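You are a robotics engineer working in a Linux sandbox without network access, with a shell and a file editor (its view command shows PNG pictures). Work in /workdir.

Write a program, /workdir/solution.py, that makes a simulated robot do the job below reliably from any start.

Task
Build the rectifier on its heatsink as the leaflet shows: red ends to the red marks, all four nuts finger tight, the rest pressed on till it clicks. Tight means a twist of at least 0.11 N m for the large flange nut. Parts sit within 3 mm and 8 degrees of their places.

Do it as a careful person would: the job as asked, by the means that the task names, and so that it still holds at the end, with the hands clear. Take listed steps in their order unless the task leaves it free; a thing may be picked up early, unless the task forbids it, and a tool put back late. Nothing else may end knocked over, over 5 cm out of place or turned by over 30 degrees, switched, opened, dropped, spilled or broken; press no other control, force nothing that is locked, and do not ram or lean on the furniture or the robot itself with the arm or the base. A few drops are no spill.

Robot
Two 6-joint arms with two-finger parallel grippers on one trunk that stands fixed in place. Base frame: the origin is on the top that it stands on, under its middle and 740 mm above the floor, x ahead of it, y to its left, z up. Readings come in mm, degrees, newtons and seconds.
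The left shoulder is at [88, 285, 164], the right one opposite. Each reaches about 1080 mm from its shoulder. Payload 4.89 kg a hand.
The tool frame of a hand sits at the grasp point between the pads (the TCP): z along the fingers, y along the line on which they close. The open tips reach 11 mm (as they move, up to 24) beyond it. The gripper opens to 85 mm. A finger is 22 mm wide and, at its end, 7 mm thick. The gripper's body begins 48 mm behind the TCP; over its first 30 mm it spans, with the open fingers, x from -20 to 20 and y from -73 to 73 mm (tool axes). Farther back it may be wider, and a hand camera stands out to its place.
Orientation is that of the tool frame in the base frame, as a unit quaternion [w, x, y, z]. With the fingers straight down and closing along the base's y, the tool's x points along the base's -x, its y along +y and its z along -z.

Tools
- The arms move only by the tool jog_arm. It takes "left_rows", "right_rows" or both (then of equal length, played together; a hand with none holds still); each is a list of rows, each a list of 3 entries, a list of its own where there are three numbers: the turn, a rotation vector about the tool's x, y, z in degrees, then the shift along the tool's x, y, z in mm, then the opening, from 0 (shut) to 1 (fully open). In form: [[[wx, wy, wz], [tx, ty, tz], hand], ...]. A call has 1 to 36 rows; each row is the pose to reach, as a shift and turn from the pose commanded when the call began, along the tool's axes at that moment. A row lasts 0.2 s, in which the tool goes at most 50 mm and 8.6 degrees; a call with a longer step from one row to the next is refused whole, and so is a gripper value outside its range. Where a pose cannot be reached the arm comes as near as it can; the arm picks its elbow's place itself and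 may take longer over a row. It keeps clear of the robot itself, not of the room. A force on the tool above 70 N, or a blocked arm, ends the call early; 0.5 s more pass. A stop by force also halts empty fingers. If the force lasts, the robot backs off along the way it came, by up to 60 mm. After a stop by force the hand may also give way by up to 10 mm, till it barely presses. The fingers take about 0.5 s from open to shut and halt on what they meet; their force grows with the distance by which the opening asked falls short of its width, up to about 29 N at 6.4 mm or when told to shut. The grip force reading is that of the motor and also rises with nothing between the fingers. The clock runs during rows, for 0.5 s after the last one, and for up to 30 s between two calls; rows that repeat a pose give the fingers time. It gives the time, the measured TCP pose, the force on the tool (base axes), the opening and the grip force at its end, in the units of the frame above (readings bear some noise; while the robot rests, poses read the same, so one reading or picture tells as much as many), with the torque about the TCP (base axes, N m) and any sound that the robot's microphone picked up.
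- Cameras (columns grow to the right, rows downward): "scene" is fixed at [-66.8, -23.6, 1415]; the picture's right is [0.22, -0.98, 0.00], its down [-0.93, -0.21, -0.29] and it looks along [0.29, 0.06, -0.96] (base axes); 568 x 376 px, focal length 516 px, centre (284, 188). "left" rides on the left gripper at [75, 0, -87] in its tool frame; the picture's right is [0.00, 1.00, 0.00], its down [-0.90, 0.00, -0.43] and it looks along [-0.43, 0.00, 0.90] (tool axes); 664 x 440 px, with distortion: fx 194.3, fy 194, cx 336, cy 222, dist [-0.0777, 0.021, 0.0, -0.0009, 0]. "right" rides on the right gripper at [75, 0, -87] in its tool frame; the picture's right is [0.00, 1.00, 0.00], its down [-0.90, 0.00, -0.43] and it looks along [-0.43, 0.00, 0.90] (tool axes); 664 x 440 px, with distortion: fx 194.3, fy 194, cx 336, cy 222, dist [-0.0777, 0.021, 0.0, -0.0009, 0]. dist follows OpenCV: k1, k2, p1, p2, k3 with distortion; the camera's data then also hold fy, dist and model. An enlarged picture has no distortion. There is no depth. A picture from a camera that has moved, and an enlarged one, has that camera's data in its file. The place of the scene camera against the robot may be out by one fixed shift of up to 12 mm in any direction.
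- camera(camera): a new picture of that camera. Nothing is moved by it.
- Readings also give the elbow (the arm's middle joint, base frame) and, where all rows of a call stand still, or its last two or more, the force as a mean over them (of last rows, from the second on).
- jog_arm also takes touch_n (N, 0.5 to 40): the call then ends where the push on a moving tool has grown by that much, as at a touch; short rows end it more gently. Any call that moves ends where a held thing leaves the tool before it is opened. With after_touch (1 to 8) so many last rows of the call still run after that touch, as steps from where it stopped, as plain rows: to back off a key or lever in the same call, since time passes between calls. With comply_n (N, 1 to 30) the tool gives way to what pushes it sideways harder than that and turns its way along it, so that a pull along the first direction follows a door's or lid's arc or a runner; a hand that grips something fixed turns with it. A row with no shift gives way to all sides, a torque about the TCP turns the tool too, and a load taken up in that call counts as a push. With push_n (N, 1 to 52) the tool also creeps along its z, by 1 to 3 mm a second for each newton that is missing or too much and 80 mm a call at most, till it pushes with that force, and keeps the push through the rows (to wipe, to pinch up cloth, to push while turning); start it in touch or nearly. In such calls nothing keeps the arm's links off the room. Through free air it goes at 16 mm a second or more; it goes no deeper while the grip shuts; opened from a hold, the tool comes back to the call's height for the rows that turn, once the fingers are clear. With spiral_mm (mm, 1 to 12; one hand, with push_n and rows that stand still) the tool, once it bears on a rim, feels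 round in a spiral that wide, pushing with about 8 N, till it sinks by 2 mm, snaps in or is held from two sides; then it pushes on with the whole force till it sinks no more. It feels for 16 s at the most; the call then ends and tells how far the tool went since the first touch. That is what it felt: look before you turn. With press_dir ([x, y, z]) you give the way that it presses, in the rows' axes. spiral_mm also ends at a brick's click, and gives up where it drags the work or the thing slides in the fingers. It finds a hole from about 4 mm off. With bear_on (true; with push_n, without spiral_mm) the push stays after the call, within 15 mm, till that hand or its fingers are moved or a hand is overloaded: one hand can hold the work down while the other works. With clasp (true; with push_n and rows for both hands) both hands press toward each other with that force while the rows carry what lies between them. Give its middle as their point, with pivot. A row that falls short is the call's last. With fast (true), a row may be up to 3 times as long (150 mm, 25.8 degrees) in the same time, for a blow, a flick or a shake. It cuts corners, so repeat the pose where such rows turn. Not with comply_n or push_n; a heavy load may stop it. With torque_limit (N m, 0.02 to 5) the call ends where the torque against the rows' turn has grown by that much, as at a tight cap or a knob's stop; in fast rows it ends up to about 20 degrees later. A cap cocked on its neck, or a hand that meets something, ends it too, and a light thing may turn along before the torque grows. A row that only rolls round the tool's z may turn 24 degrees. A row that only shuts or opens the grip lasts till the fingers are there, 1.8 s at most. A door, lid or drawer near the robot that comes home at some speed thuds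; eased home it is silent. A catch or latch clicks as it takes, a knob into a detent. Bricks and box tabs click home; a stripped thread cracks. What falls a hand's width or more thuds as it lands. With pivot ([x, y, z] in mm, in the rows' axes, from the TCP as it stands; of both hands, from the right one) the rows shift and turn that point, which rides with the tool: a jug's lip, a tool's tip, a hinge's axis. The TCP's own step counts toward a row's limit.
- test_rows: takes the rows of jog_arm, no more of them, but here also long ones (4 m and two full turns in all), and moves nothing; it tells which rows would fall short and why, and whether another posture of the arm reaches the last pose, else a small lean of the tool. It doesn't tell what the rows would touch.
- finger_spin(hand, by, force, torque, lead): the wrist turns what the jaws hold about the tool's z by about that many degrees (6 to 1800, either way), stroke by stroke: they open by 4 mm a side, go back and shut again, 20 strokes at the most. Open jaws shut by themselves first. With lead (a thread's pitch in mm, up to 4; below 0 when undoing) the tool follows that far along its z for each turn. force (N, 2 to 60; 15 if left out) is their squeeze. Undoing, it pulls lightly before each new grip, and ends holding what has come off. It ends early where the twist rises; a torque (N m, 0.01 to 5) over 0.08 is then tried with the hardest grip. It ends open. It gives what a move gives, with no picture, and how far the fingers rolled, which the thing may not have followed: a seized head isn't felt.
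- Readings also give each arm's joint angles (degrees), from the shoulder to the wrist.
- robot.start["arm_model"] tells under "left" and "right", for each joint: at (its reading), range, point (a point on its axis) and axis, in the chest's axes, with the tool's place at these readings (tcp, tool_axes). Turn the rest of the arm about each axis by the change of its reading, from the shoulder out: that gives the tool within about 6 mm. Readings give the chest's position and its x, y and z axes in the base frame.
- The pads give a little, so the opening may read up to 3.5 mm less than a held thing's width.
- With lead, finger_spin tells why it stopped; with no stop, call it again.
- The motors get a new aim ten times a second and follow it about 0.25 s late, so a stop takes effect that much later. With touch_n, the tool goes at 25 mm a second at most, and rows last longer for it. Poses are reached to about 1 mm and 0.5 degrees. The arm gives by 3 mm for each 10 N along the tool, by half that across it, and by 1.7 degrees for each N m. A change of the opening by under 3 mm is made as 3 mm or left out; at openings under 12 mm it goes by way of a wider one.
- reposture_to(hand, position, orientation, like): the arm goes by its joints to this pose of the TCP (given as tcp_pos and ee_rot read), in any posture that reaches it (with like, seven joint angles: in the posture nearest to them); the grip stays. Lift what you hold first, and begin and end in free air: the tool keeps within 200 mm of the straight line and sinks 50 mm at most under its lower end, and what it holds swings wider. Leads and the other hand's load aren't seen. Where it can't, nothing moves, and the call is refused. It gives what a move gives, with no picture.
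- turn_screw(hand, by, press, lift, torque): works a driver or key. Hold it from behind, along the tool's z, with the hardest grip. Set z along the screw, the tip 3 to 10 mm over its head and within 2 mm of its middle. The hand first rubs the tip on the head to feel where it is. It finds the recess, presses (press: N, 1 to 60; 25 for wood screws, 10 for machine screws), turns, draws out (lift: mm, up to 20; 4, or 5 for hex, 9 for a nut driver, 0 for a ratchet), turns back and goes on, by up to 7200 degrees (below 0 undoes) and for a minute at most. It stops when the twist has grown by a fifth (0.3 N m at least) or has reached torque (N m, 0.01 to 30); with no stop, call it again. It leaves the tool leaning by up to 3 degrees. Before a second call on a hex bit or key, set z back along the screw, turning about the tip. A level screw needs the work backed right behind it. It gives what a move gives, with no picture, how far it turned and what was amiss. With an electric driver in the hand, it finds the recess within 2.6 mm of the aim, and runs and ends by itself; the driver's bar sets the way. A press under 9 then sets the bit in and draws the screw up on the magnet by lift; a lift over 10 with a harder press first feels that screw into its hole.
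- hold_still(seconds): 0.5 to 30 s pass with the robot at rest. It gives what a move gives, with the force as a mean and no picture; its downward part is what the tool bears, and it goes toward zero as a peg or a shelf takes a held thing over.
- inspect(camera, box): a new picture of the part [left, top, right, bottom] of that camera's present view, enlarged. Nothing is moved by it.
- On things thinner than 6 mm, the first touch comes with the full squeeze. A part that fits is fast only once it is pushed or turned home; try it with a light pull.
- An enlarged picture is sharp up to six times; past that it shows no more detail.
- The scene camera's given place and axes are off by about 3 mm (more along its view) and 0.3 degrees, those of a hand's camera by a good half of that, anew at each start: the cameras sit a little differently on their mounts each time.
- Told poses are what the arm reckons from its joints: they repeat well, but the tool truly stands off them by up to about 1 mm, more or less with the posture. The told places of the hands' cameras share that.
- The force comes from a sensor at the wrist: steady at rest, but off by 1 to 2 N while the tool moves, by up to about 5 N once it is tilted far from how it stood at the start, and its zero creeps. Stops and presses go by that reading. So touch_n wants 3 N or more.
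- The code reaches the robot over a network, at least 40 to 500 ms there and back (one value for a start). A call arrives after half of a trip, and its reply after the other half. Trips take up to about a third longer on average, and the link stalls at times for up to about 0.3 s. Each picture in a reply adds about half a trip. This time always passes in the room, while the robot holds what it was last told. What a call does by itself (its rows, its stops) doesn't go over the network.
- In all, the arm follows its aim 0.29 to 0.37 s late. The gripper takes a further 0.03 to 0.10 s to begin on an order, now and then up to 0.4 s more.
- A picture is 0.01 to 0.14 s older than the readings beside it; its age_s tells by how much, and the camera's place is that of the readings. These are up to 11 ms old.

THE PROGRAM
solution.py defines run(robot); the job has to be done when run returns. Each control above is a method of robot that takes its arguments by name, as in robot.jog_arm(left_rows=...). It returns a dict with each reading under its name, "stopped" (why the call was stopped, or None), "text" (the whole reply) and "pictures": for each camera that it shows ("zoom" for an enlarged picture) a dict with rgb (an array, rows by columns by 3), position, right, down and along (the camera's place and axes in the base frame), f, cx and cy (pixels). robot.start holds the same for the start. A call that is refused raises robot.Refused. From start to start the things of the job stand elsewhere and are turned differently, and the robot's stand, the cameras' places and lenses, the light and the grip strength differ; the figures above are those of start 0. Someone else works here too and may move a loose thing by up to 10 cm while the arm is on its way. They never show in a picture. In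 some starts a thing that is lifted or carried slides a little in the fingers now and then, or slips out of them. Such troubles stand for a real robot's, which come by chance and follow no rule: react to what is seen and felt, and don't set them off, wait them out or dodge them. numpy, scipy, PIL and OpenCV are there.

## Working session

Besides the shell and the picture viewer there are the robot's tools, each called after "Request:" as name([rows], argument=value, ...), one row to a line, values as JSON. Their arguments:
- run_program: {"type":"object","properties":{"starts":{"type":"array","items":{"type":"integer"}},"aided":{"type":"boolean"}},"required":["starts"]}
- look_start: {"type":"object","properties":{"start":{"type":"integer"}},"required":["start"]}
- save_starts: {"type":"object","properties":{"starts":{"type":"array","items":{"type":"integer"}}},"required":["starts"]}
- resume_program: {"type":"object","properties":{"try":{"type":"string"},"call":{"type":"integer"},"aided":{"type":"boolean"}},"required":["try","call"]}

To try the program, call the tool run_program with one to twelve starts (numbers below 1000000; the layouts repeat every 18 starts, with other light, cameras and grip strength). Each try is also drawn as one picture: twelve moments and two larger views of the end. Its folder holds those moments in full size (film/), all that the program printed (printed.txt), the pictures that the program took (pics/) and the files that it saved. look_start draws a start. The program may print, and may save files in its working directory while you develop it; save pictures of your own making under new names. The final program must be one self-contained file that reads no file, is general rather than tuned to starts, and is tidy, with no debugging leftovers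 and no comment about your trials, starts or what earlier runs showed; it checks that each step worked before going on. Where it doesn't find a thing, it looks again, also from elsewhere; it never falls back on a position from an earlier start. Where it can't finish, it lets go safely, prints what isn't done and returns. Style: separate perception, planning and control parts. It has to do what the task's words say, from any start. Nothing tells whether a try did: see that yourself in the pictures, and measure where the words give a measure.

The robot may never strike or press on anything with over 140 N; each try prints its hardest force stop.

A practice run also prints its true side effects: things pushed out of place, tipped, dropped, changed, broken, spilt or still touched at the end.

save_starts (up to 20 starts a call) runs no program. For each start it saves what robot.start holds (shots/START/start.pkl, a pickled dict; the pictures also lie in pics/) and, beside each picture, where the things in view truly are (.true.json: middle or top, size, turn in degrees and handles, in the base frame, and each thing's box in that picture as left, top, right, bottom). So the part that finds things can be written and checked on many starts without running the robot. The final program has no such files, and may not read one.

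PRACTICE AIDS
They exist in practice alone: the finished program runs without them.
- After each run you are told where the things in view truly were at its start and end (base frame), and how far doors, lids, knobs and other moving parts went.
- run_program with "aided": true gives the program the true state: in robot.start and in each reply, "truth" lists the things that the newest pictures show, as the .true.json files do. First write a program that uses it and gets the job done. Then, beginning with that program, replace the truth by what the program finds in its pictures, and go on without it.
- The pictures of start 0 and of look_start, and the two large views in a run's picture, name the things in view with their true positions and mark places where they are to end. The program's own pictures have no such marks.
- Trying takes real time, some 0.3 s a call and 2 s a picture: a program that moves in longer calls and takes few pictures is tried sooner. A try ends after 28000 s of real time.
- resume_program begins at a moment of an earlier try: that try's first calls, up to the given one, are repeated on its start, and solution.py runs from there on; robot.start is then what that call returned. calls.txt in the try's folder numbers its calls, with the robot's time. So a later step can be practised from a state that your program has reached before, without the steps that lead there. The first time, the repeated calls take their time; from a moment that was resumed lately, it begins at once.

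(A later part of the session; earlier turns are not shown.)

```bash
cd /workdir && cat src/30_kinematics.py src/32_space.py src/40_control.py
```

```text
# ======================================================================================
# Planning: the arms' postures, clearances and paths
# ======================================================================================

FINGERS_DOWN = np.diag([-1.0, 1.0, -1.0])
UPPER_ARM, FOREARM, SIDE_STEP, WRIST_STEP, TOOL_LENGTH = 425.0, 392.0, 134.0, 100.0, 242.0


def pointing_down(yaw, lean=0.0):
    """Tool orientation turned by yaw about the vertical and leaned about its closing line."""
    return turn(Z * yaw) @ FINGERS_DOWN @ turn(Y * lean)


def beads(start, end, radius, count):
    return np.c_[np.linspace(start, end, count), np.full(count, radius)]


def sphere_gap(a, b):
    return (np.linalg.norm(a[:, None, :3] - b[None, :, :3], axis=2) - a[:, None, 3] - b[None, :, 3]).min()


MAST = np.vstack([beads((0, 0, 0), (0, 0, 70), 52, 3), beads((-85, 0, 100), (48, 0, 100), 32, 7),
                  beads((0, 0, 100), (-240, 0, 1100), 24, 36)])
HAND_BEADS = np.array([(0, 0, -142, 42), (-8, 0, -105, 48), (80, 0, -100, 30), (0, 0, -65, 30),
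                       (0, 45, -75, 28), (0, -45, -75, 28), (0, 38, -38, 25), (0, -38, -38, 25),
                       (0, 20, 0, 22), (0, -20, 0, 22)], float)


class Linkage:
    """One arm. A posture is (swing, reach, height, pitch, bend, roll): the first joint, the place
    of the first wrist joint in the arm's plane, and the three angles of the wrist."""

    def __init__(self, model, chest):
        self.base = np.array(model["point"][0], float) + chest
        self.mirror = np.array([1.0, math.copysign(1, model["axis"][0][2]), 1.0])
        self.limits = np.array([model["range"][k] for k in (0, 1, 3, 4, 5, 6)], float)

    def posture(self, tool):
        """The posture that puts the tool at a pose, or None."""
        along, across = tool[:3, 2] * self.mirror, tool[:3, 0] * self.mirror
        wrist = (tool[:3, 3] - self.base) * self.mirror - TOOL_LENGTH * along
        radius = math.hypot(wrist[0], wrist[1])
        if radius < SIDE_STEP + 10:
            return None
        swing = heading(wrist) - math.degrees(math.asin(SIDE_STEP / radius))
        ahead, side = self._plane(swing)
        bend = -math.asin(np.clip(along @ side, -1, 1))
        hang = along + side * math.sin(bend)
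        pitch = math.atan2(-hang @ ahead, -hang[2])
        link = math.cos(pitch) * ahead - math.sin(pitch) * Z
        first = wrist - WRIST_STEP * link
        roll = math.atan2(-np.cross(link, across) @ along, -link @ across)
        return np.array([wrap(swing), first @ ahead, first[2], *np.degrees([pitch, bend, roll])])

    @staticmethod
    def _plane(swing):
        c, s = math.cos(math.radians(swing)), math.sin(math.radians(swing))
        return np.array([c, s, 0]), np.array([-s, c, 0])

    def joints(self, posture):
        """The six joint angles of a posture, or None beyond the arm's span."""
        swing, reach, height, pitch, bend, roll = posture
        cosine = (reach ** 2 + height ** 2 - UPPER_ARM ** 2 - FOREARM ** 2) / (2 * UPPER_ARM * FOREARM)
        if abs(cosine) > 1:
            return None
        elbow = math.acos(cosine)
        lift = math.atan2(reach, height) - math.atan2(FOREARM * math.sin(elbow), UPPER_ARM + FOREARM * cosine)
        lift, elbow = math.degrees(lift), math.degrees(elbow)
        return np.array([swing, lift, elbow, lift + elbow - pitch, 90 + bend, roll])

    def allows(self, posture):
        joints = None if posture is None else self.joints(posture)
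        margin = np.array([2, 2, 1, 2, 2, 2])
        return (joints is not None and joints[2] > 14 and abs(posture[4]) < 66
                and np.all(joints > self.limits[:, 0] + margin)
                and np.all(joints < self.limits[:, 1] - margin))

    def _wrist(self, posture):
        ahead, side = self._plane(posture[0])
        pitch, bend, roll = np.radians(posture[3:])
        link = math.cos(pitch) * ahead - math.sin(pitch) * Z
        along = -(math.sin(pitch) * ahead + math.cos(pitch) * Z) * math.cos(bend) - side * math.sin(bend)
        across = -link * math.cos(roll) - np.cross(along, link) * math.sin(roll)
        return ahead, side, link, along, across, posture[1] * ahead + posture[2] * Z

    def tool(self, posture):
        _, side, link, along, across, first = self._wrist(posture)
        point = first + SIDE_STEP * side + WRIST_STEP * link + TOOL_LENGTH * along
        along, across = along * self.mirror, across * self.mirror
        return pose(self.base + point * self.mirror, np.array([across, np.cross(along, across), along]).T)

    def spheres(self, posture):
        """The arm as spheres: (base and upper arm, elbow and forearm, wrist, hand)."""
        ahead, side, link, along, _, first = self._wrist(posture)
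        lift = math.radians(self.joints(posture)[1])
        elbow = UPPER_ARM * (math.sin(lift) * ahead + math.cos(lift) * Z)
        second, third = first + SIDE_STEP * side, first + SIDE_STEP * side + WRIST_STEP * link
        groups = [np.vstack([beads(-self.base[2] * Z, -self.base[2] * Z, 76, 1),
                             beads(-110 * Z, 20 * Z, 62, 4), beads(40 * side, 158 * side, 62, 4),
                             beads(138 * side, elbow + 138 * side, 53, 11)]),
                  np.vstack([beads(elbow + 20 * side, elbow + 150 * side, 58, 4),
                             beads(elbow + 7 * side, first + 7 * side, 41, 12)]),
                  np.vstack([beads(first - 6 * side, second, 42, 5), beads(second - 20 * link, third, 42, 5),
                             beads(third - 20 * along, third + 70 * along, 42, 4)])]
        for group in groups:
            group[:, :3] = self.base + group[:, :3] * self.mirror
        return (*groups, np.c_[apply(self.tool(posture), HAND_BEADS[:, :3]), HAND_BEADS[:, 3]])


TRAVEL_MARGIN = 18.0
CLUTTER_TOP = 50.0
PARKING = [np.array([swing, reach, height, 0, 0, 0], float)
           for reach, height in ((230, 600), (150, 760)) for swing in (-15, 15, -45, 45)]


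class Room:
    """What the arms keep clear of: walls (outward normal, offset), boxes (pose, low, high),
    and a floor under which nothing travels."""

    def __init__(self, walls, boxes=(), floor=CLUTTER_TOP):
        self.normals = np.array([normal for normal, _ in walls], float)
        self.offsets = np.array([offset for _, offset in walls], float)
        self.boxes = [(inverse(frame), np.add(low, high) / 2, np.subtract(high, low) / 2)
                      for frame, low, high in boxes]
        self.floor = floor

    def clearance(self, spheres):
        centres = spheres[:, :3]
        room = (self.offsets - centres @ self.normals.T).min(1)
        for back, middle, half in self.boxes:
            beyond = np.abs(apply(back, centres) - middle) - half
            room = np.minimum(room, np.linalg.norm(np.maximum(beyond, 0), axis=1)
                              + np.minimum(beyond.max(1), 0))
        return (room - spheres[:, 3]).min()


class Space:
    """The free space of one arm, given the room, the other arm's spheres and what it carries
    (spheres in the tool's frame)."""

    def __init__(self, linkage, room, other=None, load=None):
        self.linkage, self.room, self.load = linkage, room, load
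        self.robot = MAST if other is None else np.vstack([MAST, other])

    def gaps(self, posture, low=None):
        """The gaps of a posture to the room, the robot and the floor. With `low`, a room for
        travelling, the hand and its load keep over the floor and clear of that too."""
        if not self.linkage.allows(posture):
            return np.full(6, -np.inf)
        upper, fore, wrist, hand = self.linkage.spheres(posture)
        if self.load is not None:
            hand = np.vstack([hand, np.c_[apply(self.linkage.tool(posture), self.load[:, :3]),
                                          self.load[:, 3]]])
        outer = np.vstack([fore, wrist, hand])
        whole = np.vstack([upper[5:], outer])
        hanging = outer if low else outer[:-len(hand)]
        return np.array([self.room.clearance(whole), sphere_gap(whole, self.robot),
                         sphere_gap(np.vstack([wrist, hand]), upper), sphere_gap(hand, fore) + 10,
                         (hanging[:, 2] - hanging[:, 3]).min() - self.room.floor,
                         low.clearance(hanging) if low else 1e3])

    def clearance(self, posture, low=None):
        return self.gaps(posture, low).min()

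    def steps(self, start, goal, length=42.0, angle=7.5):
        """Postures from start to goal, close enough together to be rows."""
        shares = np.linspace(0, 1, 9)[:, None]
        tools = [self.linkage.tool(p) for p in start + shares * (goal - start)]
        longest = np.max([gap(a, b) for a, b in zip(tools, tools[1:])], 0) * 8
        count = max(1, math.ceil(max(longest[0] / length, longest[1] / angle,
                                     abs(goal[0] - start[0]) / 9)))
        return start + np.arange(1, count + 1)[:, None] / count * (goal - start)

    def path(self, start, goal, low):
        """Postures that lead from start to goal with room to spare, or None."""
        needed = np.minimum(TRAVEL_MARGIN, np.minimum(self.gaps(start, low), self.gaps(goal, low)) - 2)
        if not np.isfinite(needed).all():
            return None
        for vias in self._detours(start, goal):
            if all((self.gaps(via, low) >= needed).all() for via in vias):
                corners = [start, *vias, goal]
                postures = np.vstack([self.steps(a, b) for a, b in zip(corners, corners[1:])])
                order = np.argsort(np.arange(len(postures)) % 4, kind="stable")
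                if all((self.gaps(p, low) >= needed).all() for p in postures[order]):
                    return postures
        return None

    @staticmethod
    def _detours(start, goal):
        def raised(posture, height):
            return np.r_[posture[:2], max(posture[2], height), posture[3:]]

        yield []
        top = max(start[2], goal[2])
        for rise in (0, 40, 90, 160):
            yield [raised(start, top + rise), raised(goal, top + rise)]
        chance = np.random.default_rng(0)
        for attempt in range(160):
            ends = [start, goal] if attempt % 2 else [start + chance.random() * (goal - start)]
            scatter = np.array([12, 90, 70, 10, 10, 0]) * (0.5 + attempt / 80)
            vias = [end + scatter * chance.normal(size=6) + [0, 0, 40, 0, 0, 0] for end in ends]
            if attempt % 4 == 1:
                vias[0][5], vias[1][5] = start[5], goal[5]
                vias.insert(1, np.r_[vias[0][:5], goal[5]] if attempt % 8 == 1
                            else np.r_[vias[1][:5], start[5]])
            yield vias
# ======================================================================================
# Control: moving the arms and taking pictures
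# ======================================================================================

FULL_OPENING = 85.0
POSE_SCATTER = np.diag(np.square([0.4] * 3 + [0.2] * 3))


class Setback(Exception):
    """A step did not work out; the job may try it again in another way."""


class Arm:
    """One arm with its gripper and camera. The rows of a call count from the commanded pose,
    which is not told, so `aim` estimates it from the rows given and the poses measured."""

    def __init__(self, robot, side):
        self.robot, self.side = robot, side
        self.linkage = Linkage(robot.start["arm_model"][side], np.array(robot.start["chest position"]))
        self.read(robot.start)
        self.hand = min(1.0, self.width / FULL_OPENING)
        self.forget_aim()
        self.lens = View(robot.start["pictures"][side])
        self.lens_on_tool = inverse(self.tool) @ self.lens.told
        self.mount = np.eye(4)
        self.load = None

    def read(self, reply):
        self.reply = reply
        w, x, y, z = reply[self.side + "_ee_rot"]
        self.tool = pose(reply[self.side + "_tcp_pos"], Rotation.from_quat([x, y, z, w]).as_matrix())
        self.width = max(0.0, reply[self.side + "_grip_width"])
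        self.force = np.array(reply[self.side + "_wrist_force"], float)
        self.torque = np.array(reply[self.side + "_ft_torque"], float)
        return reply

    @property
    def posture(self):
        return self.linkage.posture(self.tool)

    def forget_aim(self):
        self.aim, self.doubt = self.tool.copy(), POSE_SCATTER.copy()

    def _learn_aim(self, target):
        carry = np.eye(6)
        carry[:3, 3:] = np.radians(np.cross(np.eye(3), target[:3, 3] - self.aim[:3, 3]).T)
        doubt = carry @ self.doubt @ carry.T + 0.01 * POSE_SCATTER
        miss = np.r_[self.tool[:3, 3] - target[:3, 3], turn_vector(self.tool[:3, :3] @ target[:3, :3].T)]
        if np.linalg.norm(self.force) > 4.0:
            self.aim, self.doubt = target, doubt
        elif miss @ np.linalg.solve(doubt + POSE_SCATTER, miss) > 40:
            self.forget_aim()
        else:
            gain = doubt @ np.linalg.inv(doubt + POSE_SCATTER)
            self.aim, self.doubt = nudged(target, gain @ miss, target[:3, 3]), doubt - gain @ doubt

    def jog(self, poses, **options):
        """One call through the poses. Tells whether it ran to its end."""
        steps = [inverse(self.aim) @ target for target in poses]
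        rows = [[turn_vector(step).tolist(), step[:3, 3].tolist(), self.hand] for step in steps]
        reply = self.read(self.robot.jog_arm(**{self.side + "_rows": rows}, **options))
        if reply["stopped"] or "push_n" in options or "comply_n" in options:
            self.forget_aim()
        else:
            self._learn_aim(poses[-1])
        return not reply["stopped"]

    def follow(self, poses, **options):
        """Goes through the poses in as many calls as it takes. Tells whether all ran."""
        poses = list(poses)
        while poses:
            count = 1
            while count < min(36, len(poses)) and gap(self.aim, poses[count])[1] < 150:
                count += 1
            if not self.jog(poses[:count], **options):
                return False
            if count < len(poses) and gap(self.tool, poses[count])[0] > 48:
                return False
            poses = poses[count:]
        return True

    def slide(self, target, step=30.0, **options):
        """Goes straight to a pose."""
        distance, angle = gap(self.aim, target)
        count = max(1, math.ceil(max(distance / step, angle / 7.5)))
        swing = turn_vector(self.aim[:3, :3].T @ target[:3, :3])
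        return self.follow([pose(self.aim[:3, 3] + share * (target[:3, 3] - self.aim[:3, 3]),
                                 self.aim[:3, :3] @ turn(share * swing))
                            for share in np.arange(1, count + 1) / count], **options)

    def open_to(self, width):
        self.hand = float(np.clip(width / FULL_OPENING, 0, 1))
        self.jog([self.aim])

    def rest(self, seconds=0.5):
        self.read(self.robot.hold_still(seconds=seconds))

    def predicted_view(self, tool):
        """The hand's whole picture as it would be with the tool at a pose."""
        view = copy.copy(self.lens)
        view.told, view.mount = tool @ self.lens_on_tool, self.mount
        return view

    def _view(self, picture):
        view = View(picture, self.mount, opening=self.width)
        view.tool = pose(self.tool[:3, 3], view.told[:3, :3] @ self.lens_on_tool[:3, :3].T)
        return view

    def look(self, box=None):
        """A picture of the whole view, or an enlarged one of a box in it."""
        if box is None:
            return self._view(self.robot.camera(camera=self.side)["pictures"][self.side])
        return self._view(self.robot.inspect(camera=self.side, box=box)["pictures"]["zoom"])

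    def look_at(self, points, margin=8.0):
        """An enlarged picture that just takes in the points, with a margin in mm."""
        whole = self.predicted_view(self.tool)
        pixels, size = whole.project(points), np.array([whole.width, whole.height], float)
        low, high = np.clip(pixels.min(0), 0, size), np.clip(pixels.max(0), 0, size)
        extent = high - low + 2 * margin * whole.scale(np.mean(points, 0))
        half = size / 2 * np.clip((extent / size).max(), 1 / 6, 1)
        middle = np.clip((low + high) / 2, half, size - half)
        return self.look([int(round(v)) for v in (*(middle - half), *(middle + half))])
```

```bash
cd /workdir && cat dev/exp.py dev/lib.py dev/c2.py dev/truth.py dev/build.py dev/e5.py
```

```text
import pickle, time
np.set_printoptions(precision=2,suppress=True,linewidth=200)
LOG=[]
def keep(tag,view,arm):
    LOG.append(dict(tag=tag,view=dict(rgb=view.rgb,told=view.told,focal=view.focal,centre=view.centre,distortion=view.distortion,tool=view.tool,opening=view.opening,mount=view.mount),arm=arm.side))
    return view
def dump(): pickle.dump(LOG,open('log.pkl','wb'))
def flat(x,y,yaw,z=0): return pose((x,y,z),turn((0,0,yaw)))
def note(arm,tag=''):
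    d=arm.reply
    print(f"[{d['clock']:.1f}] {tag} p={arm.tool[:3,3]} F={arm.force} T={arm.torque} w={arm.width:.1f} g={d[arm.side+'_finger_force']} stop={(d['stopped'] or '')[:110]}")
    for l in d['text'].split('\n'):
        if l.strip() and not l.startswith(('clock','left_','right_','chest')) and 'joints allow' not in l and not (d['stopped'] and l==d['stopped']): print('      !',l[:400])
def resumed(robot):
    if 'left' not in robot.start['pictures'] or 'right' not in robot.start['pictures']:
        robot.start['pictures']={c:robot.camera(camera=c)['pictures'][c] for c in ('left','right')}
class Exp:
    def __init__(s,robot,hx,hy):
        resumed(robot)
        s.robot=robot; s.R=Arm(robot,'right'); s.L=Arm(robot,'left'); s.arms={'right':s.R,'left':s.L}
        s.H=flat(hx,hy,-90,46); s.active=None
        s.room=Room([(X,hx+430),(Y,hy+760)],[(pose((hx+215,hy,0),turn((0,30,0))),(0,-290,0),(100,290,310))])
        s.low=Room([(X,hx+430)],[(s.H,(-106,-75,-46),(106,75,72))])
    def other(s,arm): return s.L if arm is s.R else s.R
    def space(s,arm):
        o=s.other(arm); return Space(arm.linkage,s.room,np.vstack(o.linkage.spheres(o.posture)))
    def goto(s,arm,T):
        q=T if T.ndim==1 else arm.linkage.posture(T)
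        p=s.space(arm).path(arm.linkage.posture(arm.aim),q,s.low)
        assert p is not None,('no path',q)
        ok=arm.follow([arm.linkage.tool(k) for k in p])
        if not ok: note(arm,'goto stopped')
    def park(s,arm):
        q=PARKING[0].copy(); q[5]=arm.posture[5]; s.goto(arm,q)
    def calibrate(s,arm,yaws=(0,70,-70)):
        pads=[];views=[]
        for k,yaw in enumerate(yaws):
            Rm=pointing_down(yaw); T=pose(s.H[:3,3]-Rm[:,2]*150+Rm[:,0]*38,Rm)
            if k==0: arm.hand=34/85
            if k==1: arm.hand=68/85
            s.goto(arm,T)
            if k<2: pads.append(arm.look_at(apply(arm.tool,pads_shape(arm.width).hull)))
            views.append(arm.look_at(apply(s.H,HEATSINK.hull)))
        for v in pads: keep('pads',v,arm)
        for v in views: keep('sink',v,arm)
        arm.mount,s.H,sh=fit_mount(pads,views,HEATSINK,s.H)
        print('mount',arm.side,arm.mount[:3,3].round(2).tolist(),turn_vector(arm.mount).round(3).tolist(),'H',s.H[:3,3].round(2).tolist(),turn_vector(s.H).round(3).tolist(),np.array(sh))
    def grasp_pose(s,where,grip,sign=1,lean=0):
        y=where[:3,:3]@grip.axis*sign; z=unit(-Z+y*(y@Z)); Rm=np.array([np.cross(y,z),y,z]).T@turn(Y*lean)
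        return pose(apply(where,grip.point)-Rm[:,2]*tip_reach(grip.width),Rm)
    def best_sign(s,arm,where,target,grip):
        best=None
        for sign in (1,-1):
            G=s.grasp_pose(where,grip,sign); P=target@inverse(where)@G
            qs=[arm.linkage.posture(shifted(t,Z*h)) for t in (G,P) for h in (0,80)]
            c=min(s.space(arm).clearance(q) if q is not None else -1e9 for q in qs)
            c=min(c,30)-max(abs(q[5]) for q in qs if q is not None)/20
            if best is None or c>best[0]: best=(c,sign)
        return best[1]
    def pick(s,arm,kind,where,target,grip,sign=None,extra=20):
        sign=sign or s.best_sign(arm,where,target,grip)
        G=s.grasp_pose(where,grip,sign); arm.hand=min(1,(grip.width+extra)/85)
        s.goto(arm,shifted(G,Z*85))
        v=keep('before '+kind.name,arm.look_at(apply(where,kind.shape.hull)),arm)
        f=fit_pose([v],kind.shape,where,spread([2,2,0.2],[0.2,0.2,2 if kind.period else 0.01]),(12,8,6,4,3,2,2),hand_cover)
        print('fit',kind.name,f.pose[:3,3],turn_vector(f.pose),round(f.share,2)); where=f.pose
        G=s.grasp_pose(where,grip,sign)
        if grip.point[2]<1:
            arm.slide(shifted(G,Z*6)); arm.slide(shifted(G,-Z*4),step=2,touch_n=4); note(arm,'touch')
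            arm.jog([arm.aim]*4,push_n=3); note(arm,'push')
        else:
            arm.slide(shifted(G,Z*25)); arm.slide(G,step=10); note(arm,'down')
        arm.open_to(0); note(arm,'shut')
        held=inverse(arm.tool)@where
        arm.slide(shifted(arm.aim,Z*100)); note(arm,'lift')
        return s.inhand(arm,kind,held)
    def inhand(s,arm,kind,held,tag='held '):
        v=keep(tag+kind.name,arm.look_at(apply(arm.tool@held,kind.shape.hull)),arm); LOG[-1]['held']=held
        f=fit_pose([v],kind.shape,v.tool@held,spread([1,1,0.7],[1.5,1.5,1.5],v.tool[:3,:3]),(12,8,6,4,3,2,2),hand_cover)
        h=inverse(v.tool)@f.pose; d=h@inverse(held)
        print('in hand',kind.name,apply(h,kind.shape.middle)-apply(held,kind.shape.middle),turn_vector(d),round(f.share,2))
        return h
    def check(s,arm,kind,target):
        v=keep('after '+kind.name,arm.look_at(apply(target,kind.shape.hull)),arm); LOG[-1]['target']=target
        f=fit_pose([v],kind.shape,target,spread([.4,.4,3],[1,1,1 if kind.period not in (0,60) else 30 if kind.period else .01]),(12,8,6,4,3,2,2),hand_cover)
        d=inverse(target)@f.pose; print('after',kind.name,d[:3,3],turn_vector(d),round(f.share,2))
        return f.pose

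    def choose(s,where,target,grip):
        best=None
        for arm in (s.R,s.L):
            for sign in (1,-1):
                G=s.grasp_pose(where,grip,sign); P=target@inverse(where)@G
                qs=[arm.linkage.posture(shifted(t,Z*h)) for t in (G,P) for h in (0,90)]
                c=min(Space(arm.linkage,s.room).clearance(q) if q is not None else -1e9 for q in qs)
                c=min(c,30)-max(abs(q[5]) for q in qs if q is not None)/20+(8 if arm is s.active else 0)
                if best is None or c>best[0]: best=(c,arm,sign)
        if best[1] is not s.active:
            if s.active: s.park(s.active)
            s.active=best[1]
        return best[1:]
    def press(s,arm,P,force=28):
        arm.hand=0; P=shifted(P,Z*25)
        s.goto(arm,shifted(P,Z*60)); arm.slide(shifted(P,Z*5)); arm.jog([arm.aim]*8,push_n=force); note(arm,'fingertip press')
        arm.slide(shifted(P,Z*85))
    def fit_in(s,kind,where,target,grip,above,extra=14,top=None):
        print('=====',kind.name)
        arm,sign=s.choose(where,target,grip)
        held=s.pick(arm,kind,where,target,grip,sign,extra=extra)
        P=target@inverse(held)
        s.goto(arm,shifted(P,Z*90)); arm.slide(shifted(P,Z*above)); note(arm,'above')
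        keep('over '+kind.name,arm.look_at(apply(target,kind.shape.hull),20),arm)
        arm.jog([arm.aim]*3,push_n=28,spiral_mm=3); note(arm,'spiral'); print('   off',(inverse(target)@arm.tool@held)[:3,3])
        snap='snap' in arm.reply['text']
        arm.open_to(grip.width+10); note(arm,'open')
        arm.slide(shifted(arm.aim,Z*88)); s.check(arm,kind,target)
        if not snap and top is not None:
            s.press(arm,pose(apply(target,top),arm.aim[:3,:3])); s.check(arm,kind,target)
    def nut(s,where,x,y):
        print('===== nut')
        target=s.H@pose((x,y,28.8)); grip=NUT.grips[0]
        arm=s.active; best=None
        for g in NUT.grips:
            for sign in (1,-1):
                G=s.grasp_pose(where,g,sign); q=arm.linkage.posture(G)
                c=min(s.space(arm).clearance(q),30)-abs(q[5])/20
                if best is None or c>best[0]: best=(c,g,sign)
        held=s.pick(arm,NUT,where,target,best[1],best[2],extra=16)
        Rm=pointing_down(0); p=target[:3,3]-Rm@held[:3,3]; P=pose(p,Rm)
        s.goto(arm,shifted(P,Z*90)); arm.slide(shifted(P,Z*12)); note(arm,'above')
        keep('over '+NUT.name,arm.look_at(apply(target,NUT.shape.hull),20),arm)
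        arm.slide(P,step=1.5,touch_n=3); note(arm,'touch'); print('   off',(inverse(target)@arm.tool@held)[:3,3])
        arm.jog([arm.aim]*4,push_n=4); note(arm,'push'); print('   off',(inverse(target)@arm.tool@held)[:3,3])
        keep('on '+NUT.name,arm.look_at(apply(target,NUT.shape.hull),10),arm)
        for k in range(4):
            arm.read(s.robot.finger_spin(hand=arm.side,by=1800,force=15,torque=0.2,lead=1.25)); note(arm,'spin'); print('   off',(inverse(target)@arm.tool@held)[:3,3],heading(arm.tool[:3,0]),arm.reply['stopped'])
            arm.forget_aim(); arm.hand=arm.width/85
            keep('spun '+NUT.name,arm.look_at(apply(target,NUT.shape.hull),10),arm)
            if arm.reply['stopped']: break
        arm.slide(shifted(arm.aim,Z*88)); s.check(arm,NUT,target)
import glob,pickle,json,sys,time
from PIL import Image
for _f in sorted(glob.glob('/workdir/src/*.py')):
    exec(compile(open(_f).read(),_f,'exec'))
np.set_printoptions(precision=2,suppress=True,linewidth=200)
def overlay(view,items,scale=1,covers=()):
    im=cv2.resize(view.rgb,None,fx=scale,fy=scale,interpolation=cv2.INTER_CUBIC) if scale!=1 else view.rgb.copy()
    for shape,T in items:
        m=EdgeMatch(view,shape,T,2,covers)
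        for p,o,s in zip(view.project(m.points),m.offset,m.strength):
            c=(0,255,0) if s>0.1 and abs(o)<1.2 else (255,0,255)
            cv2.circle(im,tuple(int(round(v*16)) for v in ((p+.5)*scale-.5)),16,c,-1,cv2.LINE_AA,4)
    return im
def sheet(ims,out,cols=3,scale=0.7,labels=None,rot=True):
    from PIL import ImageDraw
    w,h=int(664*scale),int(441*scale)
    W=Image.new('RGB',(w*cols,h*((len(ims)+cols-1)//cols)))
    for k,p in enumerate(ims):
        im=Image.fromarray(p)
        if rot: im=im.rotate(180)
        s=min(w/im.width,h/im.height); im=im.resize((int(im.width*s),int(im.height*s)),Image.LANCZOS)
        ImageDraw.Draw(im).text((3,3),str(labels[k]) if labels else str(k),fill=(255,255,0))
        W.paste(im,((k%cols)*w,(k//cols)*h))
    W.save('/workdir/v/'+out)
def loadpic(path):
    p=json.load(open(path[:-4]+'.json')); p['rgb']=np.array(Image.open(path).convert('RGB')); return p
def flat(x,y,yaw,z=0): return pose((x,y,z),turn((0,0,yaw)))
def bundle(groups,mount=None,reaches=(14,10,8,6,5,4,3,3,2,2,2),free_mount=True,view_sigma=0.3,verbose=True):
    """groups: list of dict(make=fn(params)->Shape, params=dict, fixed=set, pose=T, views=[View], sig=6 sigmas)"""
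    mount=np.eye(4) if mount is None else mount
    for g in groups:
        g.setdefault('p0',dict(g['params'])); g.setdefault('T0',g['pose'].copy())
        for v in g['views']:
            if not hasattr(v,'told0'): v.told0=v.told.copy()
    for it,reach in enumerate(reaches):
        rows=[];n=6;off=[]
        for g in groups:
            g['keys']=[k for k in g['params'] if k not in g.get('fixed',())] if it>=g.get('wait',2) else []
            off.append(n); n+=6+len(g['keys'])+3*len(g['views'])
        H=np.zeros((n,n)); b=np.zeros(n)
        ms=np.array([1.7]*3+[.17]*3) if free_mount else np.full(6,1e-4)
        H[:6,:6]+=np.diag(1/ms**2)
        if free_mount: b[:6]-=np.r_[mount[:3,3],turn_vector(mount)]/ms**2
        for g,o in zip(groups,off):
            sh=g['make'](g['params']); g['shape']=sh; K=g['keys']; T=g['pose']
            D=[]
            for k in K:
                q=dict(g['params']); q[k]+=0.01
                dc=(g['make'](q).corners-sh.corners)/0.01
                D.append((dc[sh.start]*(1-sh.share[:,None])+dc[sh.end]*sh.share[:,None])@T[:3,:3].T)
            sig=np.array(g.get('sig',[3,3,.7,.1,.1,3])); e=np.r_[T[:3,3]-g['T0'][:3,3],turn_vector(T[:3,:3]@g['T0'][:3,:3].T)]
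            H[o:o+6,o:o+6]+=np.diag(1/sig**2); b[o:o+6]-=e/sig**2
            for j,k in enumerate(K):
                H[o+6+j,o+6+j]+=1/1.0**2; b[o+6+j]-=(g['params'][k]-g['p0'][k])/1.0**2
            g['res']=[]
            for vi,v in enumerate(g['views']):
                v.mount=mount; m=EdgeMatch(v,sh,T,reach); ov=o+6+len(K)+3*vi
                H[ov:ov+3,ov:ov+3]+=np.eye(3)/view_sigma**2; b[ov:ov+3]-=(v.told[:3,3]-v.told0[:3,3])/view_sigma**2
                if not m.count: continue
                J=np.zeros((m.count,n)); J[:,:6]=m.mount_jacobian(); Jp=m.pose_jacobian(T[:3,3]); J[:,o:o+6]=Jp; J[:,ov:ov+3]=-Jp[:,:3]
                for j in range(len(K)): J[:,o+6+j]=(Jp[:,:3]*D[j][m.index]).sum(1)
                w=m.weights(reach)/max(1,reach/2)**2*0.3
                H+=J.T@(J*w[:,None]); b+=J.T@(w*m.offset)
                g['res'].append(round(float(((np.abs(m.offset)<1)&(m.strength>0.1)).mean()),2))
        x=np.linalg.solve(H,b); C=np.sqrt(np.diag(np.linalg.inv(H)))
        mount=mount@pose(x[:3],turn(x[3:6]))
        for g,o in zip(groups,off):
            g['pose']=nudged(g['pose'],x[o:o+6],g['pose'][:3,3]); K=g['keys']
            g['sd']={k:C[o+6+j] for j,k in enumerate(K)}
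            for j,k in enumerate(K): g['params'][k]+=x[o+6+j]
            for vi,v in enumerate(g['views']):
                ov=o+6+len(K)+3*vi; v.told=shifted(v.told,x[ov:ov+3]); v.mount=mount
    if verbose:
        print('mount',mount[:3,3],turn_vector(mount))
        for g in groups:
            print(g.get('name'),g['pose'][:3,3],turn_vector(g['pose']),g['res'])
            print('   ',', '.join(f"{k}={g['params'][k]:.2f}({g['sd'].get(k,0):.2f})" for k in g['params']))
            if verbose>1: print('    view shifts',[list((v.told[:3,3]-v.told0[:3,3]).round(1).tolist()) for v in g['views']])
    return mount
def ortho(view,T,z,xr,yr,res=0.2):
    Xg,Yg=np.meshgrid(np.arange(xr[0],xr[1],res),np.arange(yr[1],yr[0],-res))
    P=apply(T,np.stack([Xg,Yg,np.full_like(Xg,z)],-1))
    im=cv2.remap(view.rgb,view.project(P).astype('f4'),None,cv2.INTER_LINEAR)
    for k in range(int(np.ceil(xr[0]/10))*10,int(xr[1])+1,10):
        c=int((k-xr[0])/res); cv2.line(im,(c,0),(c,8),(255,255,0)); cv2.putText(im,str(k),(c-8,20),0,0.33,(255,255,0))
    for k in range(int(np.ceil(yr[0]/10))*10,int(yr[1])+1,10):
        r=int((yr[1]-k)/res); cv2.line(im,(0,r),(8,r),(255,255,0)); cv2.putText(im,str(k),(10,r+4),0,0.33,(255,255,0))
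    return im
def mkview(e):
    v=View.__new__(View); v.__dict__.update(e['view']); v.height,v.width=v.rgb.shape[:2]
    v.smooth=cv2.GaussianBlur(v.rgb.astype(np.float32),(0,0),0.8); return v
def loadlog(run):
    return pickle.load(open(glob.glob(f'/workdir/runs/{run:03d}_*/log.pkl')[0],'rb'))
def kind_of(tag): return [k for k in KINDS if k.name in tag][0]
exec(open('/workdir/dev/truth.py').read().split("if __name__")[0])
def surveylog(s): return pickle.load(open(glob.glob(f'/workdir/runs/01[56]_start{s}/log.pkl')[0],'rb'))
def plans(s,res=0.7):
    L=surveylog(s); out=[]
    for k,y in ((0,-130),(7,330)):
        out.append(PlanView([mkview(e) for e in L[k:k+7]],np.array([-30,y-400.]),np.array([570,y+400.]),res))
    return out
def u8(a): return np.clip(a,0,255).astype(np.uint8)
def true_pose(t,kind):
    T=flat(0,0,t['yaw']); c=np.array(t['centre'],float); m=kind.shape.middle.copy(); 
    T[:3,3]=c-T[:3,:3]@m; T[2,3]=0 if c[2]<kind.shape.middle[2]+2 else T[2,3]
    return T
exec(open('/workdir/dev/lib.py').read())
st=pickle.load(open('/workdir/shots/0/start.pkl','rb'))
LK={s:Linkage(st['arm_model'][s],np.array(st['chest position'])) for s in ('left','right')}
def spheres(PP): return np.vstack([MAST]+[np.vstack(LK[s].spheres(LK[s].posture(p.tool))[:3]) for s,p in zip(('right','left'),PP)])
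starts=[int(a) for a in sys.argv[1:]] or range(36,54)
ims=[]
for s in starts:
    t0=time.time(); PP=plans(s); F=[Finder(p,spheres(PP)) for p in PP]; t1=time.time()
    hs=[f.heatsink() for f in F]; h=max([x for x in hs if x],key=lambda x:x.count*x.share); H=h.pose
    T=truth(s); Ht=[t for t in T if 'heatsink' in t['name']][0]['centre']
    lf=LeafletFinder(H)
    for f in F: lf.add(f)
    Lf=lf.best(); t2=time.time()
    Lt=[t for t in T if t['name']=='leaflet' and abs(t['centre'][1]-Ht[1])<300][0]
    print(f"== {s} H err",H[:2,3]-Ht[:2],[round(x.share,2) if x else None for x in hs],'leaflet',(apply(Lf,(0,96,0))[:2]-Lt['centre'][:2],round(heading(Lf[:3,0])-Lt['yaw'],1)) if Lf is not None else None,f'{t1-t0:.1f} {t2-t1:.1f}')
    hit=set()
    for f in F:
        f.keep_to(apply(H,np.c_[oblong(1000,620,-20,-40),np.full(4,-46)])); f.block_out(HEATSINK_BODY,H,3); f.block_out(LEAFLET,Lf,3)
        t0=time.time(); found=f.parts(); out=[]
        for th in found:
            c=(th.hull.min(0)+th.hull.max(0))/2
            cand=[(np.linalg.norm(th.middle[:2]-t['centre'][:2]),i,t) for i,t in enumerate(T) if t['name']==th.kind.name]
            d,i,t=min(cand,key=lambda x:x[0]); dy=wrap(heading(th.pose[:3,0])-t['yaw'],th.kind.period or 1); tilt=angle_between(th.pose[:3,2],Z)
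            bad=d>5 or abs(dy)>6 or abs(tilt-t['tilt'])>4
            if d<20: hit.add(i)
            out.append(f"{th.kind.name.split()[0 if 'link' in th.kind.name else -1][:5]}:{th.quality:.2f}"+(f"!!(d{d:.0f} y{dy:.0f} t{tilt:.0f}/{t['tilt']} @{th.middle.round()})" if bad else ''))
        miss=[(t['name'],t['centre'][:2]) for t in T if any(t['name']==k.name for k in KINDS) and f.shows(np.array(t['centre'],float)[None]+np.c_[circle(15,sides=8),np.zeros(8)]).all() and not any(th.kind.name==t['name'] and np.linalg.norm(th.middle[:2]-t['centre'][:2])<20 for th in found)]
        print('  ',f'{time.time()-t0:.1f}s',' '.join(out),'MISS' if miss else '',miss or '')
        if len(starts)<4:
            p=f.plan; p2=copy.copy(p); p2.rgb=u8(p.rgb*(0.55+0.45*f.open[...,None])); ims.append(np.rot90(overlay(p2,[(th.kind.shape,th.pose) for th in found])))
if ims: Image.fromarray(cv2.resize(np.hstack([np.vstack(ims[i:i+2][::-1]) for i in range(0,len(ims),2)]),None,fx=0.8 if len(ims)<5 else .55,fy=0.8 if len(ims)<5 else .55,interpolation=cv2.INTER_AREA)).save('/workdir/v/a.png')
import json,glob,numpy as np
EXTRA={2:[('large flange nut',214,-189,172),('large flange nut',142,-171,-22),('current sensor',153,-276,46)],
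7:[('large flange nut',65,-200,166),('large flange nut',130,-141,-76),('large flange nut',202,203,-170),('large flange nut',143,-242,80),('diode module',198,422,159),('thermal switch',101,-44,83),('link rest',263,289,-77),('finned heatsink',215,25,-90)],
9:[('large flange nut',-13,119,-25),('large flange nut',65,217,7),('thermal switch',183,111,-168),('link rest',360,510,-90)],
12:[('large flange nut',196,125,-87)],15:[('diode module',127,274,128),('large flange nut',52,87,-31),('large flange nut',107,-17,146)],17:[('large flange nut',124,126,3)],13:[('large flange nut',27,-224,-169)]}
def truth(n):
    n%=18; out=[]
    def add(t):
        if not any(o['name']==t['name'] and np.hypot(*(np.array(o['centre'][:2])-t['centre'][:2]))<12 for o in out): out.append(t)
    for s in (n,n+18):
        for f in glob.glob(f'/workdir/shots/{s}/pics/*.true.json'):
            for t in json.load(open(f))['things']: add(t)
    for name,x,y,yaw in EXTRA.get(n,[]):
        if name=='link rest' and any(o['name']==name for o in out): continue
        add(dict(name=name,centre=[x,y,6],yaw=yaw,tilt=0))
    return out
if __name__=='__main__':
    from collections import Counter
    for n in range(18):
        c=Counter(t['name'] for t in truth(n)); print(n,c['large flange nut'],c['diode module'],[k for k in ('red sleeved link','black sleeved link','terminal boot','current sensor','thermal switch','snubber capacitor','link rest') if c[k]!=1],[ (t['name'],t['centre'],t['tilt']) for t in truth(n) if t['tilt']])
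import glob,sys
src=''.join(open(f).read() for f in sorted(glob.glob('/workdir/src/*.py')))
for extra in sys.argv[1:]: src+='\n\n'+open(extra).read()
src=src.rstrip()+'\n'
compile(src,'solution.py','exec')
open('/workdir/solution.py','w').write(src)
print(len(src.split('\n')),'lines')
def run(robot):
    e=Exp(robot,265,0)
    e.room=Room([(X,540),(Y,650),(-Y,650)],[(np.eye(4),(-600,200,-700),(-100,900,310))]); e.low=Room([(X,900)],[(np.eye(4),(380,-900,-50),(900,900,270))])
    try:
        for arm,y in ((e.R,-130),(e.L,330)):
            arm.hand=1; e.goto(arm,pose((275,y,390),pointing_down(0))); note(arm,'there')
        for arm,y in ((e.R,-130),(e.L,330)):
            keep('raw',arm.look(),arm)
            for xs in ((-10,265),(265,560)):
                for k in (-1,0,1):
                    keep('tile',arm.look_at([(x,y+k*267+d,0) for x in xs for d in (-134,134)],6),arm)
    finally:
        dump()
```

```bash
cd /workdir && cat dev/e1.py dev/e2.py dev/e3.py dev/e4.py; ls runs; ls shots; ls start0/pics; du -sh runs shots; df -h . | tail -1
```

```text
def run(robot):
    e=Exp(robot,315,25); R=e.R
    try:
        e.park(e.L); e.calibrate(R)
        for where,x in ((flat(164,-39,166),36),(flat(273,334,-24),-36)):
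            target=e.H@pose((x,0,0))
            held=e.pick(R,MODULE,where,target,MODULE.grips[0],extra=14)
            P=target@inverse(held)
            e.goto(R,shifted(P,Z*90)); R.slide(shifted(P,Z*16)); note(R,'above')
            R.slide(shifted(P,-Z*3),step=3,touch_n=6); note(R,'touch'); print('   off',(inverse(target)@R.tool@held)[:3,3])
            R.jog([R.aim]*4,push_n=15); note(R,'push'); print('   off',(inverse(target)@R.tool@held)[:3,3])
            R.open_to(46); note(R,'open')
            R.slide(shifted(R.aim,Z*90)); note(R,'up')
            e.check(R,MODULE,target)
        for kind,where,target,grip in ((CAPACITOR,flat(217,-295,-173),e.H@pose((-78,-36,0)),CAPACITOR.grips[0]),(SWITCH,flat(264,-257,0),e.H@pose((78,35,0)),SWITCH.grips[3])):
            held=e.pick(R,kind,where,target,grip,extra=14)
            P=target@inverse(held)
            e.goto(R,shifted(P,Z*90)); R.slide(shifted(P,Z*13)); note(R,'above')
            R.slide(shifted(P,-Z*3),step=3,touch_n=5); note(R,'touch'); print('   off',(inverse(target)@R.tool@held)[:3,3])
            for n in (8,14,20,26):
                R.jog([R.aim]*4,push_n=n); note(R,f'push {n}'); print('   off',(inverse(target)@R.tool@held)[:3,3])
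            e.inhand(R,kind,held,'pressed ')
            R.open_to(grip.width+12); note(R,'open')
            R.slide(shifted(R.aim,Z*90)); note(R,'up')
            e.check(R,kind,target)
    finally:
        dump()
def run(robot):
    e=Exp(robot,315,25); R=e.R
    print([k for k in robot.start])
    R.mount=pose([-0.87, 0.8, -0.33],turn([-0.065, -0.105, -0.241])); e.H=pose([315.63, 24.49, 45.3],turn([0.022, -0.16, -89.65]))
    try:
        Rm=R.aim[:3,:3]
        for kind,loc,top in ((SWITCH,(78,35,0),19.3),(MODULE,(36,0,0),25),(MODULE,(-36,0,0),25)):
            target=e.H@pose(loc); R.hand=0
            Rm=pointing_down(0)
            P=pose(apply(target,(0,0,top+25)),Rm)
            e.goto(R,shifted(P,Z*85)); e.check(R,kind,target)
            R.slide(shifted(P,Z*8)); note(R,'above')
            R.slide(shifted(P,-Z*3),step=3,touch_n=5); note(R,'touch')
            for n in (10,20,30,45):
                R.jog([R.aim]*5,push_n=n); note(R,f'push {n}')
            print(R.reply['text'])
            R.slide(shifted(P,Z*85)); note(R,'up')
            e.check(R,kind,target)
        # side view
        Rm=pointing_down(0,0)@turn(Y*-25)
        T=pose(apply(e.H,(0,-45,5))-Rm[:,2]*85,Rm); R.hand=1
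        e.goto(R,T); keep('side',R.look_at(apply(e.H,[(-55,-47,0),(55,-47,20)])),R)
        keep('side',R.look_at(apply(e.H,[(20,-47,0),(55,-47,20)])),R)
    finally:
        dump()
def run(robot):
    e=Exp(robot,315,25); R=e.R
    try:
        e.park(e.R); e.calibrate(e.L); e.park(e.L); e.calibrate(R); e.active=R
        for where,x in ((flat(164,-39,166),36),(flat(273,334,-24),-36)):
            e.fit_in(MODULE,where,e.H@pose((x,0,0)),MODULE.grips[0],14,top=(0,0,25))
        e.fit_in(SWITCH,flat(264,-257,0),e.H@pose((78,35,0)),SWITCH.grips[3],10,top=(0,0,19.3))
        e.fit_in(CAPACITOR,flat(217,-295,-173),e.H@pose((-78,-36,0)),CAPACITOR.grips[0],12,top=(0,0,25.8))
        g=Grip((-18,0,0.5),Y,20.0)
        e.fit_in(BLACK_LINK,flat(460,41,-52),e.H@flat(-18,20,180,25.8),g,14,extra=10,top=(-18,0,3))
        e.fit_in(RED_LINK,flat(450,380,-165),e.H@flat(18,-20,0,25.8),g,14,extra=10,top=(-18,0,3))
    finally:
        dump()
def run(robot):
    e=Exp(robot,315,25); R=e.R; L=e.L
    L.mount=pose([-0.49, -1.29, -1.42],turn([0.031, -0.062, 0.084])); R.mount=pose([-0.87, 0.8, -0.33],turn([-0.065, -0.105, -0.241]))
    e.H=pose([314.88, 25.16, 45.8],turn([0,0,-89.9])); e.active=L
    try:
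        kind=RED_LINK; where=flat(450,380,-165); target=e.H@flat(18,-20,0,25.8); grip=kind.grips[0]
        arm,sign=e.choose(where,target,grip)
        held=e.pick(arm,kind,where,target,grip,sign,extra=14)
        P=target@inverse(held)
        e.goto(arm,shifted(P,Z*90)); arm.slide(shifted(P,Z*15)); note(arm,'above')
        keep('over '+kind.name,arm.look_at(apply(target,kind.shape.hull),20),arm)
        held=e.inhand(arm,kind,held); P=target@inverse(held); arm.slide(shifted(P,Z*14))
        arm.slide(shifted(P,-Z*2),step=2,touch_n=4); note(arm,'touch'); print('   off',(inverse(target)@arm.tool@held)[:3,3])
        held=e.inhand(arm,kind,held)
        arm.open_to(15); note(arm,'open')
        arm.slide(shifted(arm.aim,Z*88)); e.check(arm,kind,target)
        e.press(arm,pose(apply(target,(-18,0,3)),pointing_down(90))); e.check(arm,kind,target)
        e.nut(flat(308,171,85),36,-20)
        e.nut(flat(476,-224,20),-36,-20)
    finally:
        dump()
002_start4
003_start4
004_start4
005_start1
007_start1
008_start19
009_start1
010_start1
011_start1
012_start1
013_start1
014_start1
015_start36
015_start37
015_start38
015_start39
015_start40
015_start41
016_start42
016_start43
016_start44
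016_start45
016_start46
016_start47
016_start48
016_start49
016_start50
016_start51
016_start52
016_start53
0
1
10
11
12
13
14
15
16
17
18
19
2
20
21
22
23
24
25
26
27
28
29
3
30
31
32
33
34
35
4
5
6
7
8
9
000_left.json
000_left.png
000_right.json
000_right.png
000_scene.json
000_scene.png
644M	runs
124M	shots
/dev/vda        252G  2.2G   79G   3% /
```

View /workdir/start0/pics/000_scene.png

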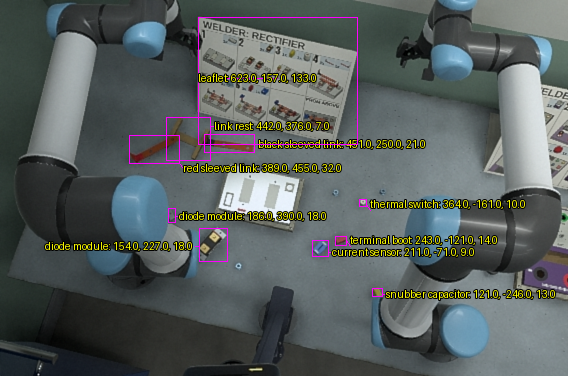

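```bash
cd /workdir && python3 dev/c2.py 47 46 2>&1 | cut -c1-900
```

```text
== 47 H err [-0.36 -3.16] [np.float64(0.94), None] leaflet (array([-0.39, -2.1 ]), 0.2) 1.0 0.2
   3.5s black:0.74!!(d5 y1 t90/0 @[525. 237.  11.]) red:0.89!!(d5 y0 t0/0 @[261. 218.  21.]) modul:0.82 modul:0.92 link:0.90 capac:0.86 senso:0.83 boot:0.89 switc:0.72 nut:0.89 nut:0.89 nut:0.87 nut:0.80  
   5.5s black:0.78 modul:0.63 link:0.90 senso:0.83 MISS [('red sleeved link', [262.0, 223.0])]
== 46 H err [3.07 1.53] [np.float64(0.84), np.float64(0.88)] leaflet (array([1.57, 4.85]), -0.2) 0.9 0.3
   2.8s modul:0.78 capac:0.79 senso:0.82 boot:0.93 switc:0.66 switc:0.54!!(d85 y0 t180/0 @[ 317. -154.   10.]) nut:0.83 nut:0.86!!(d2 y-6 t0/0 @[ 450. -105.    5.]) nut:0.88 MISS [('large flange nut', [312.0, -156.0])]
   3.7s black:0.84 red:0.76 modul:0.80 modul:0.61!!(d65 y171 t180/0 @[332. 402.  18.]) link:0.85 switc:0.51!!(d326 y0 t90/0 @[373. 173.   8.]) switc:0.54!!(d304 y0 t180/0 @[375. 150.  10.]) MISS [('diode module', [414.0, 164.0])]
```

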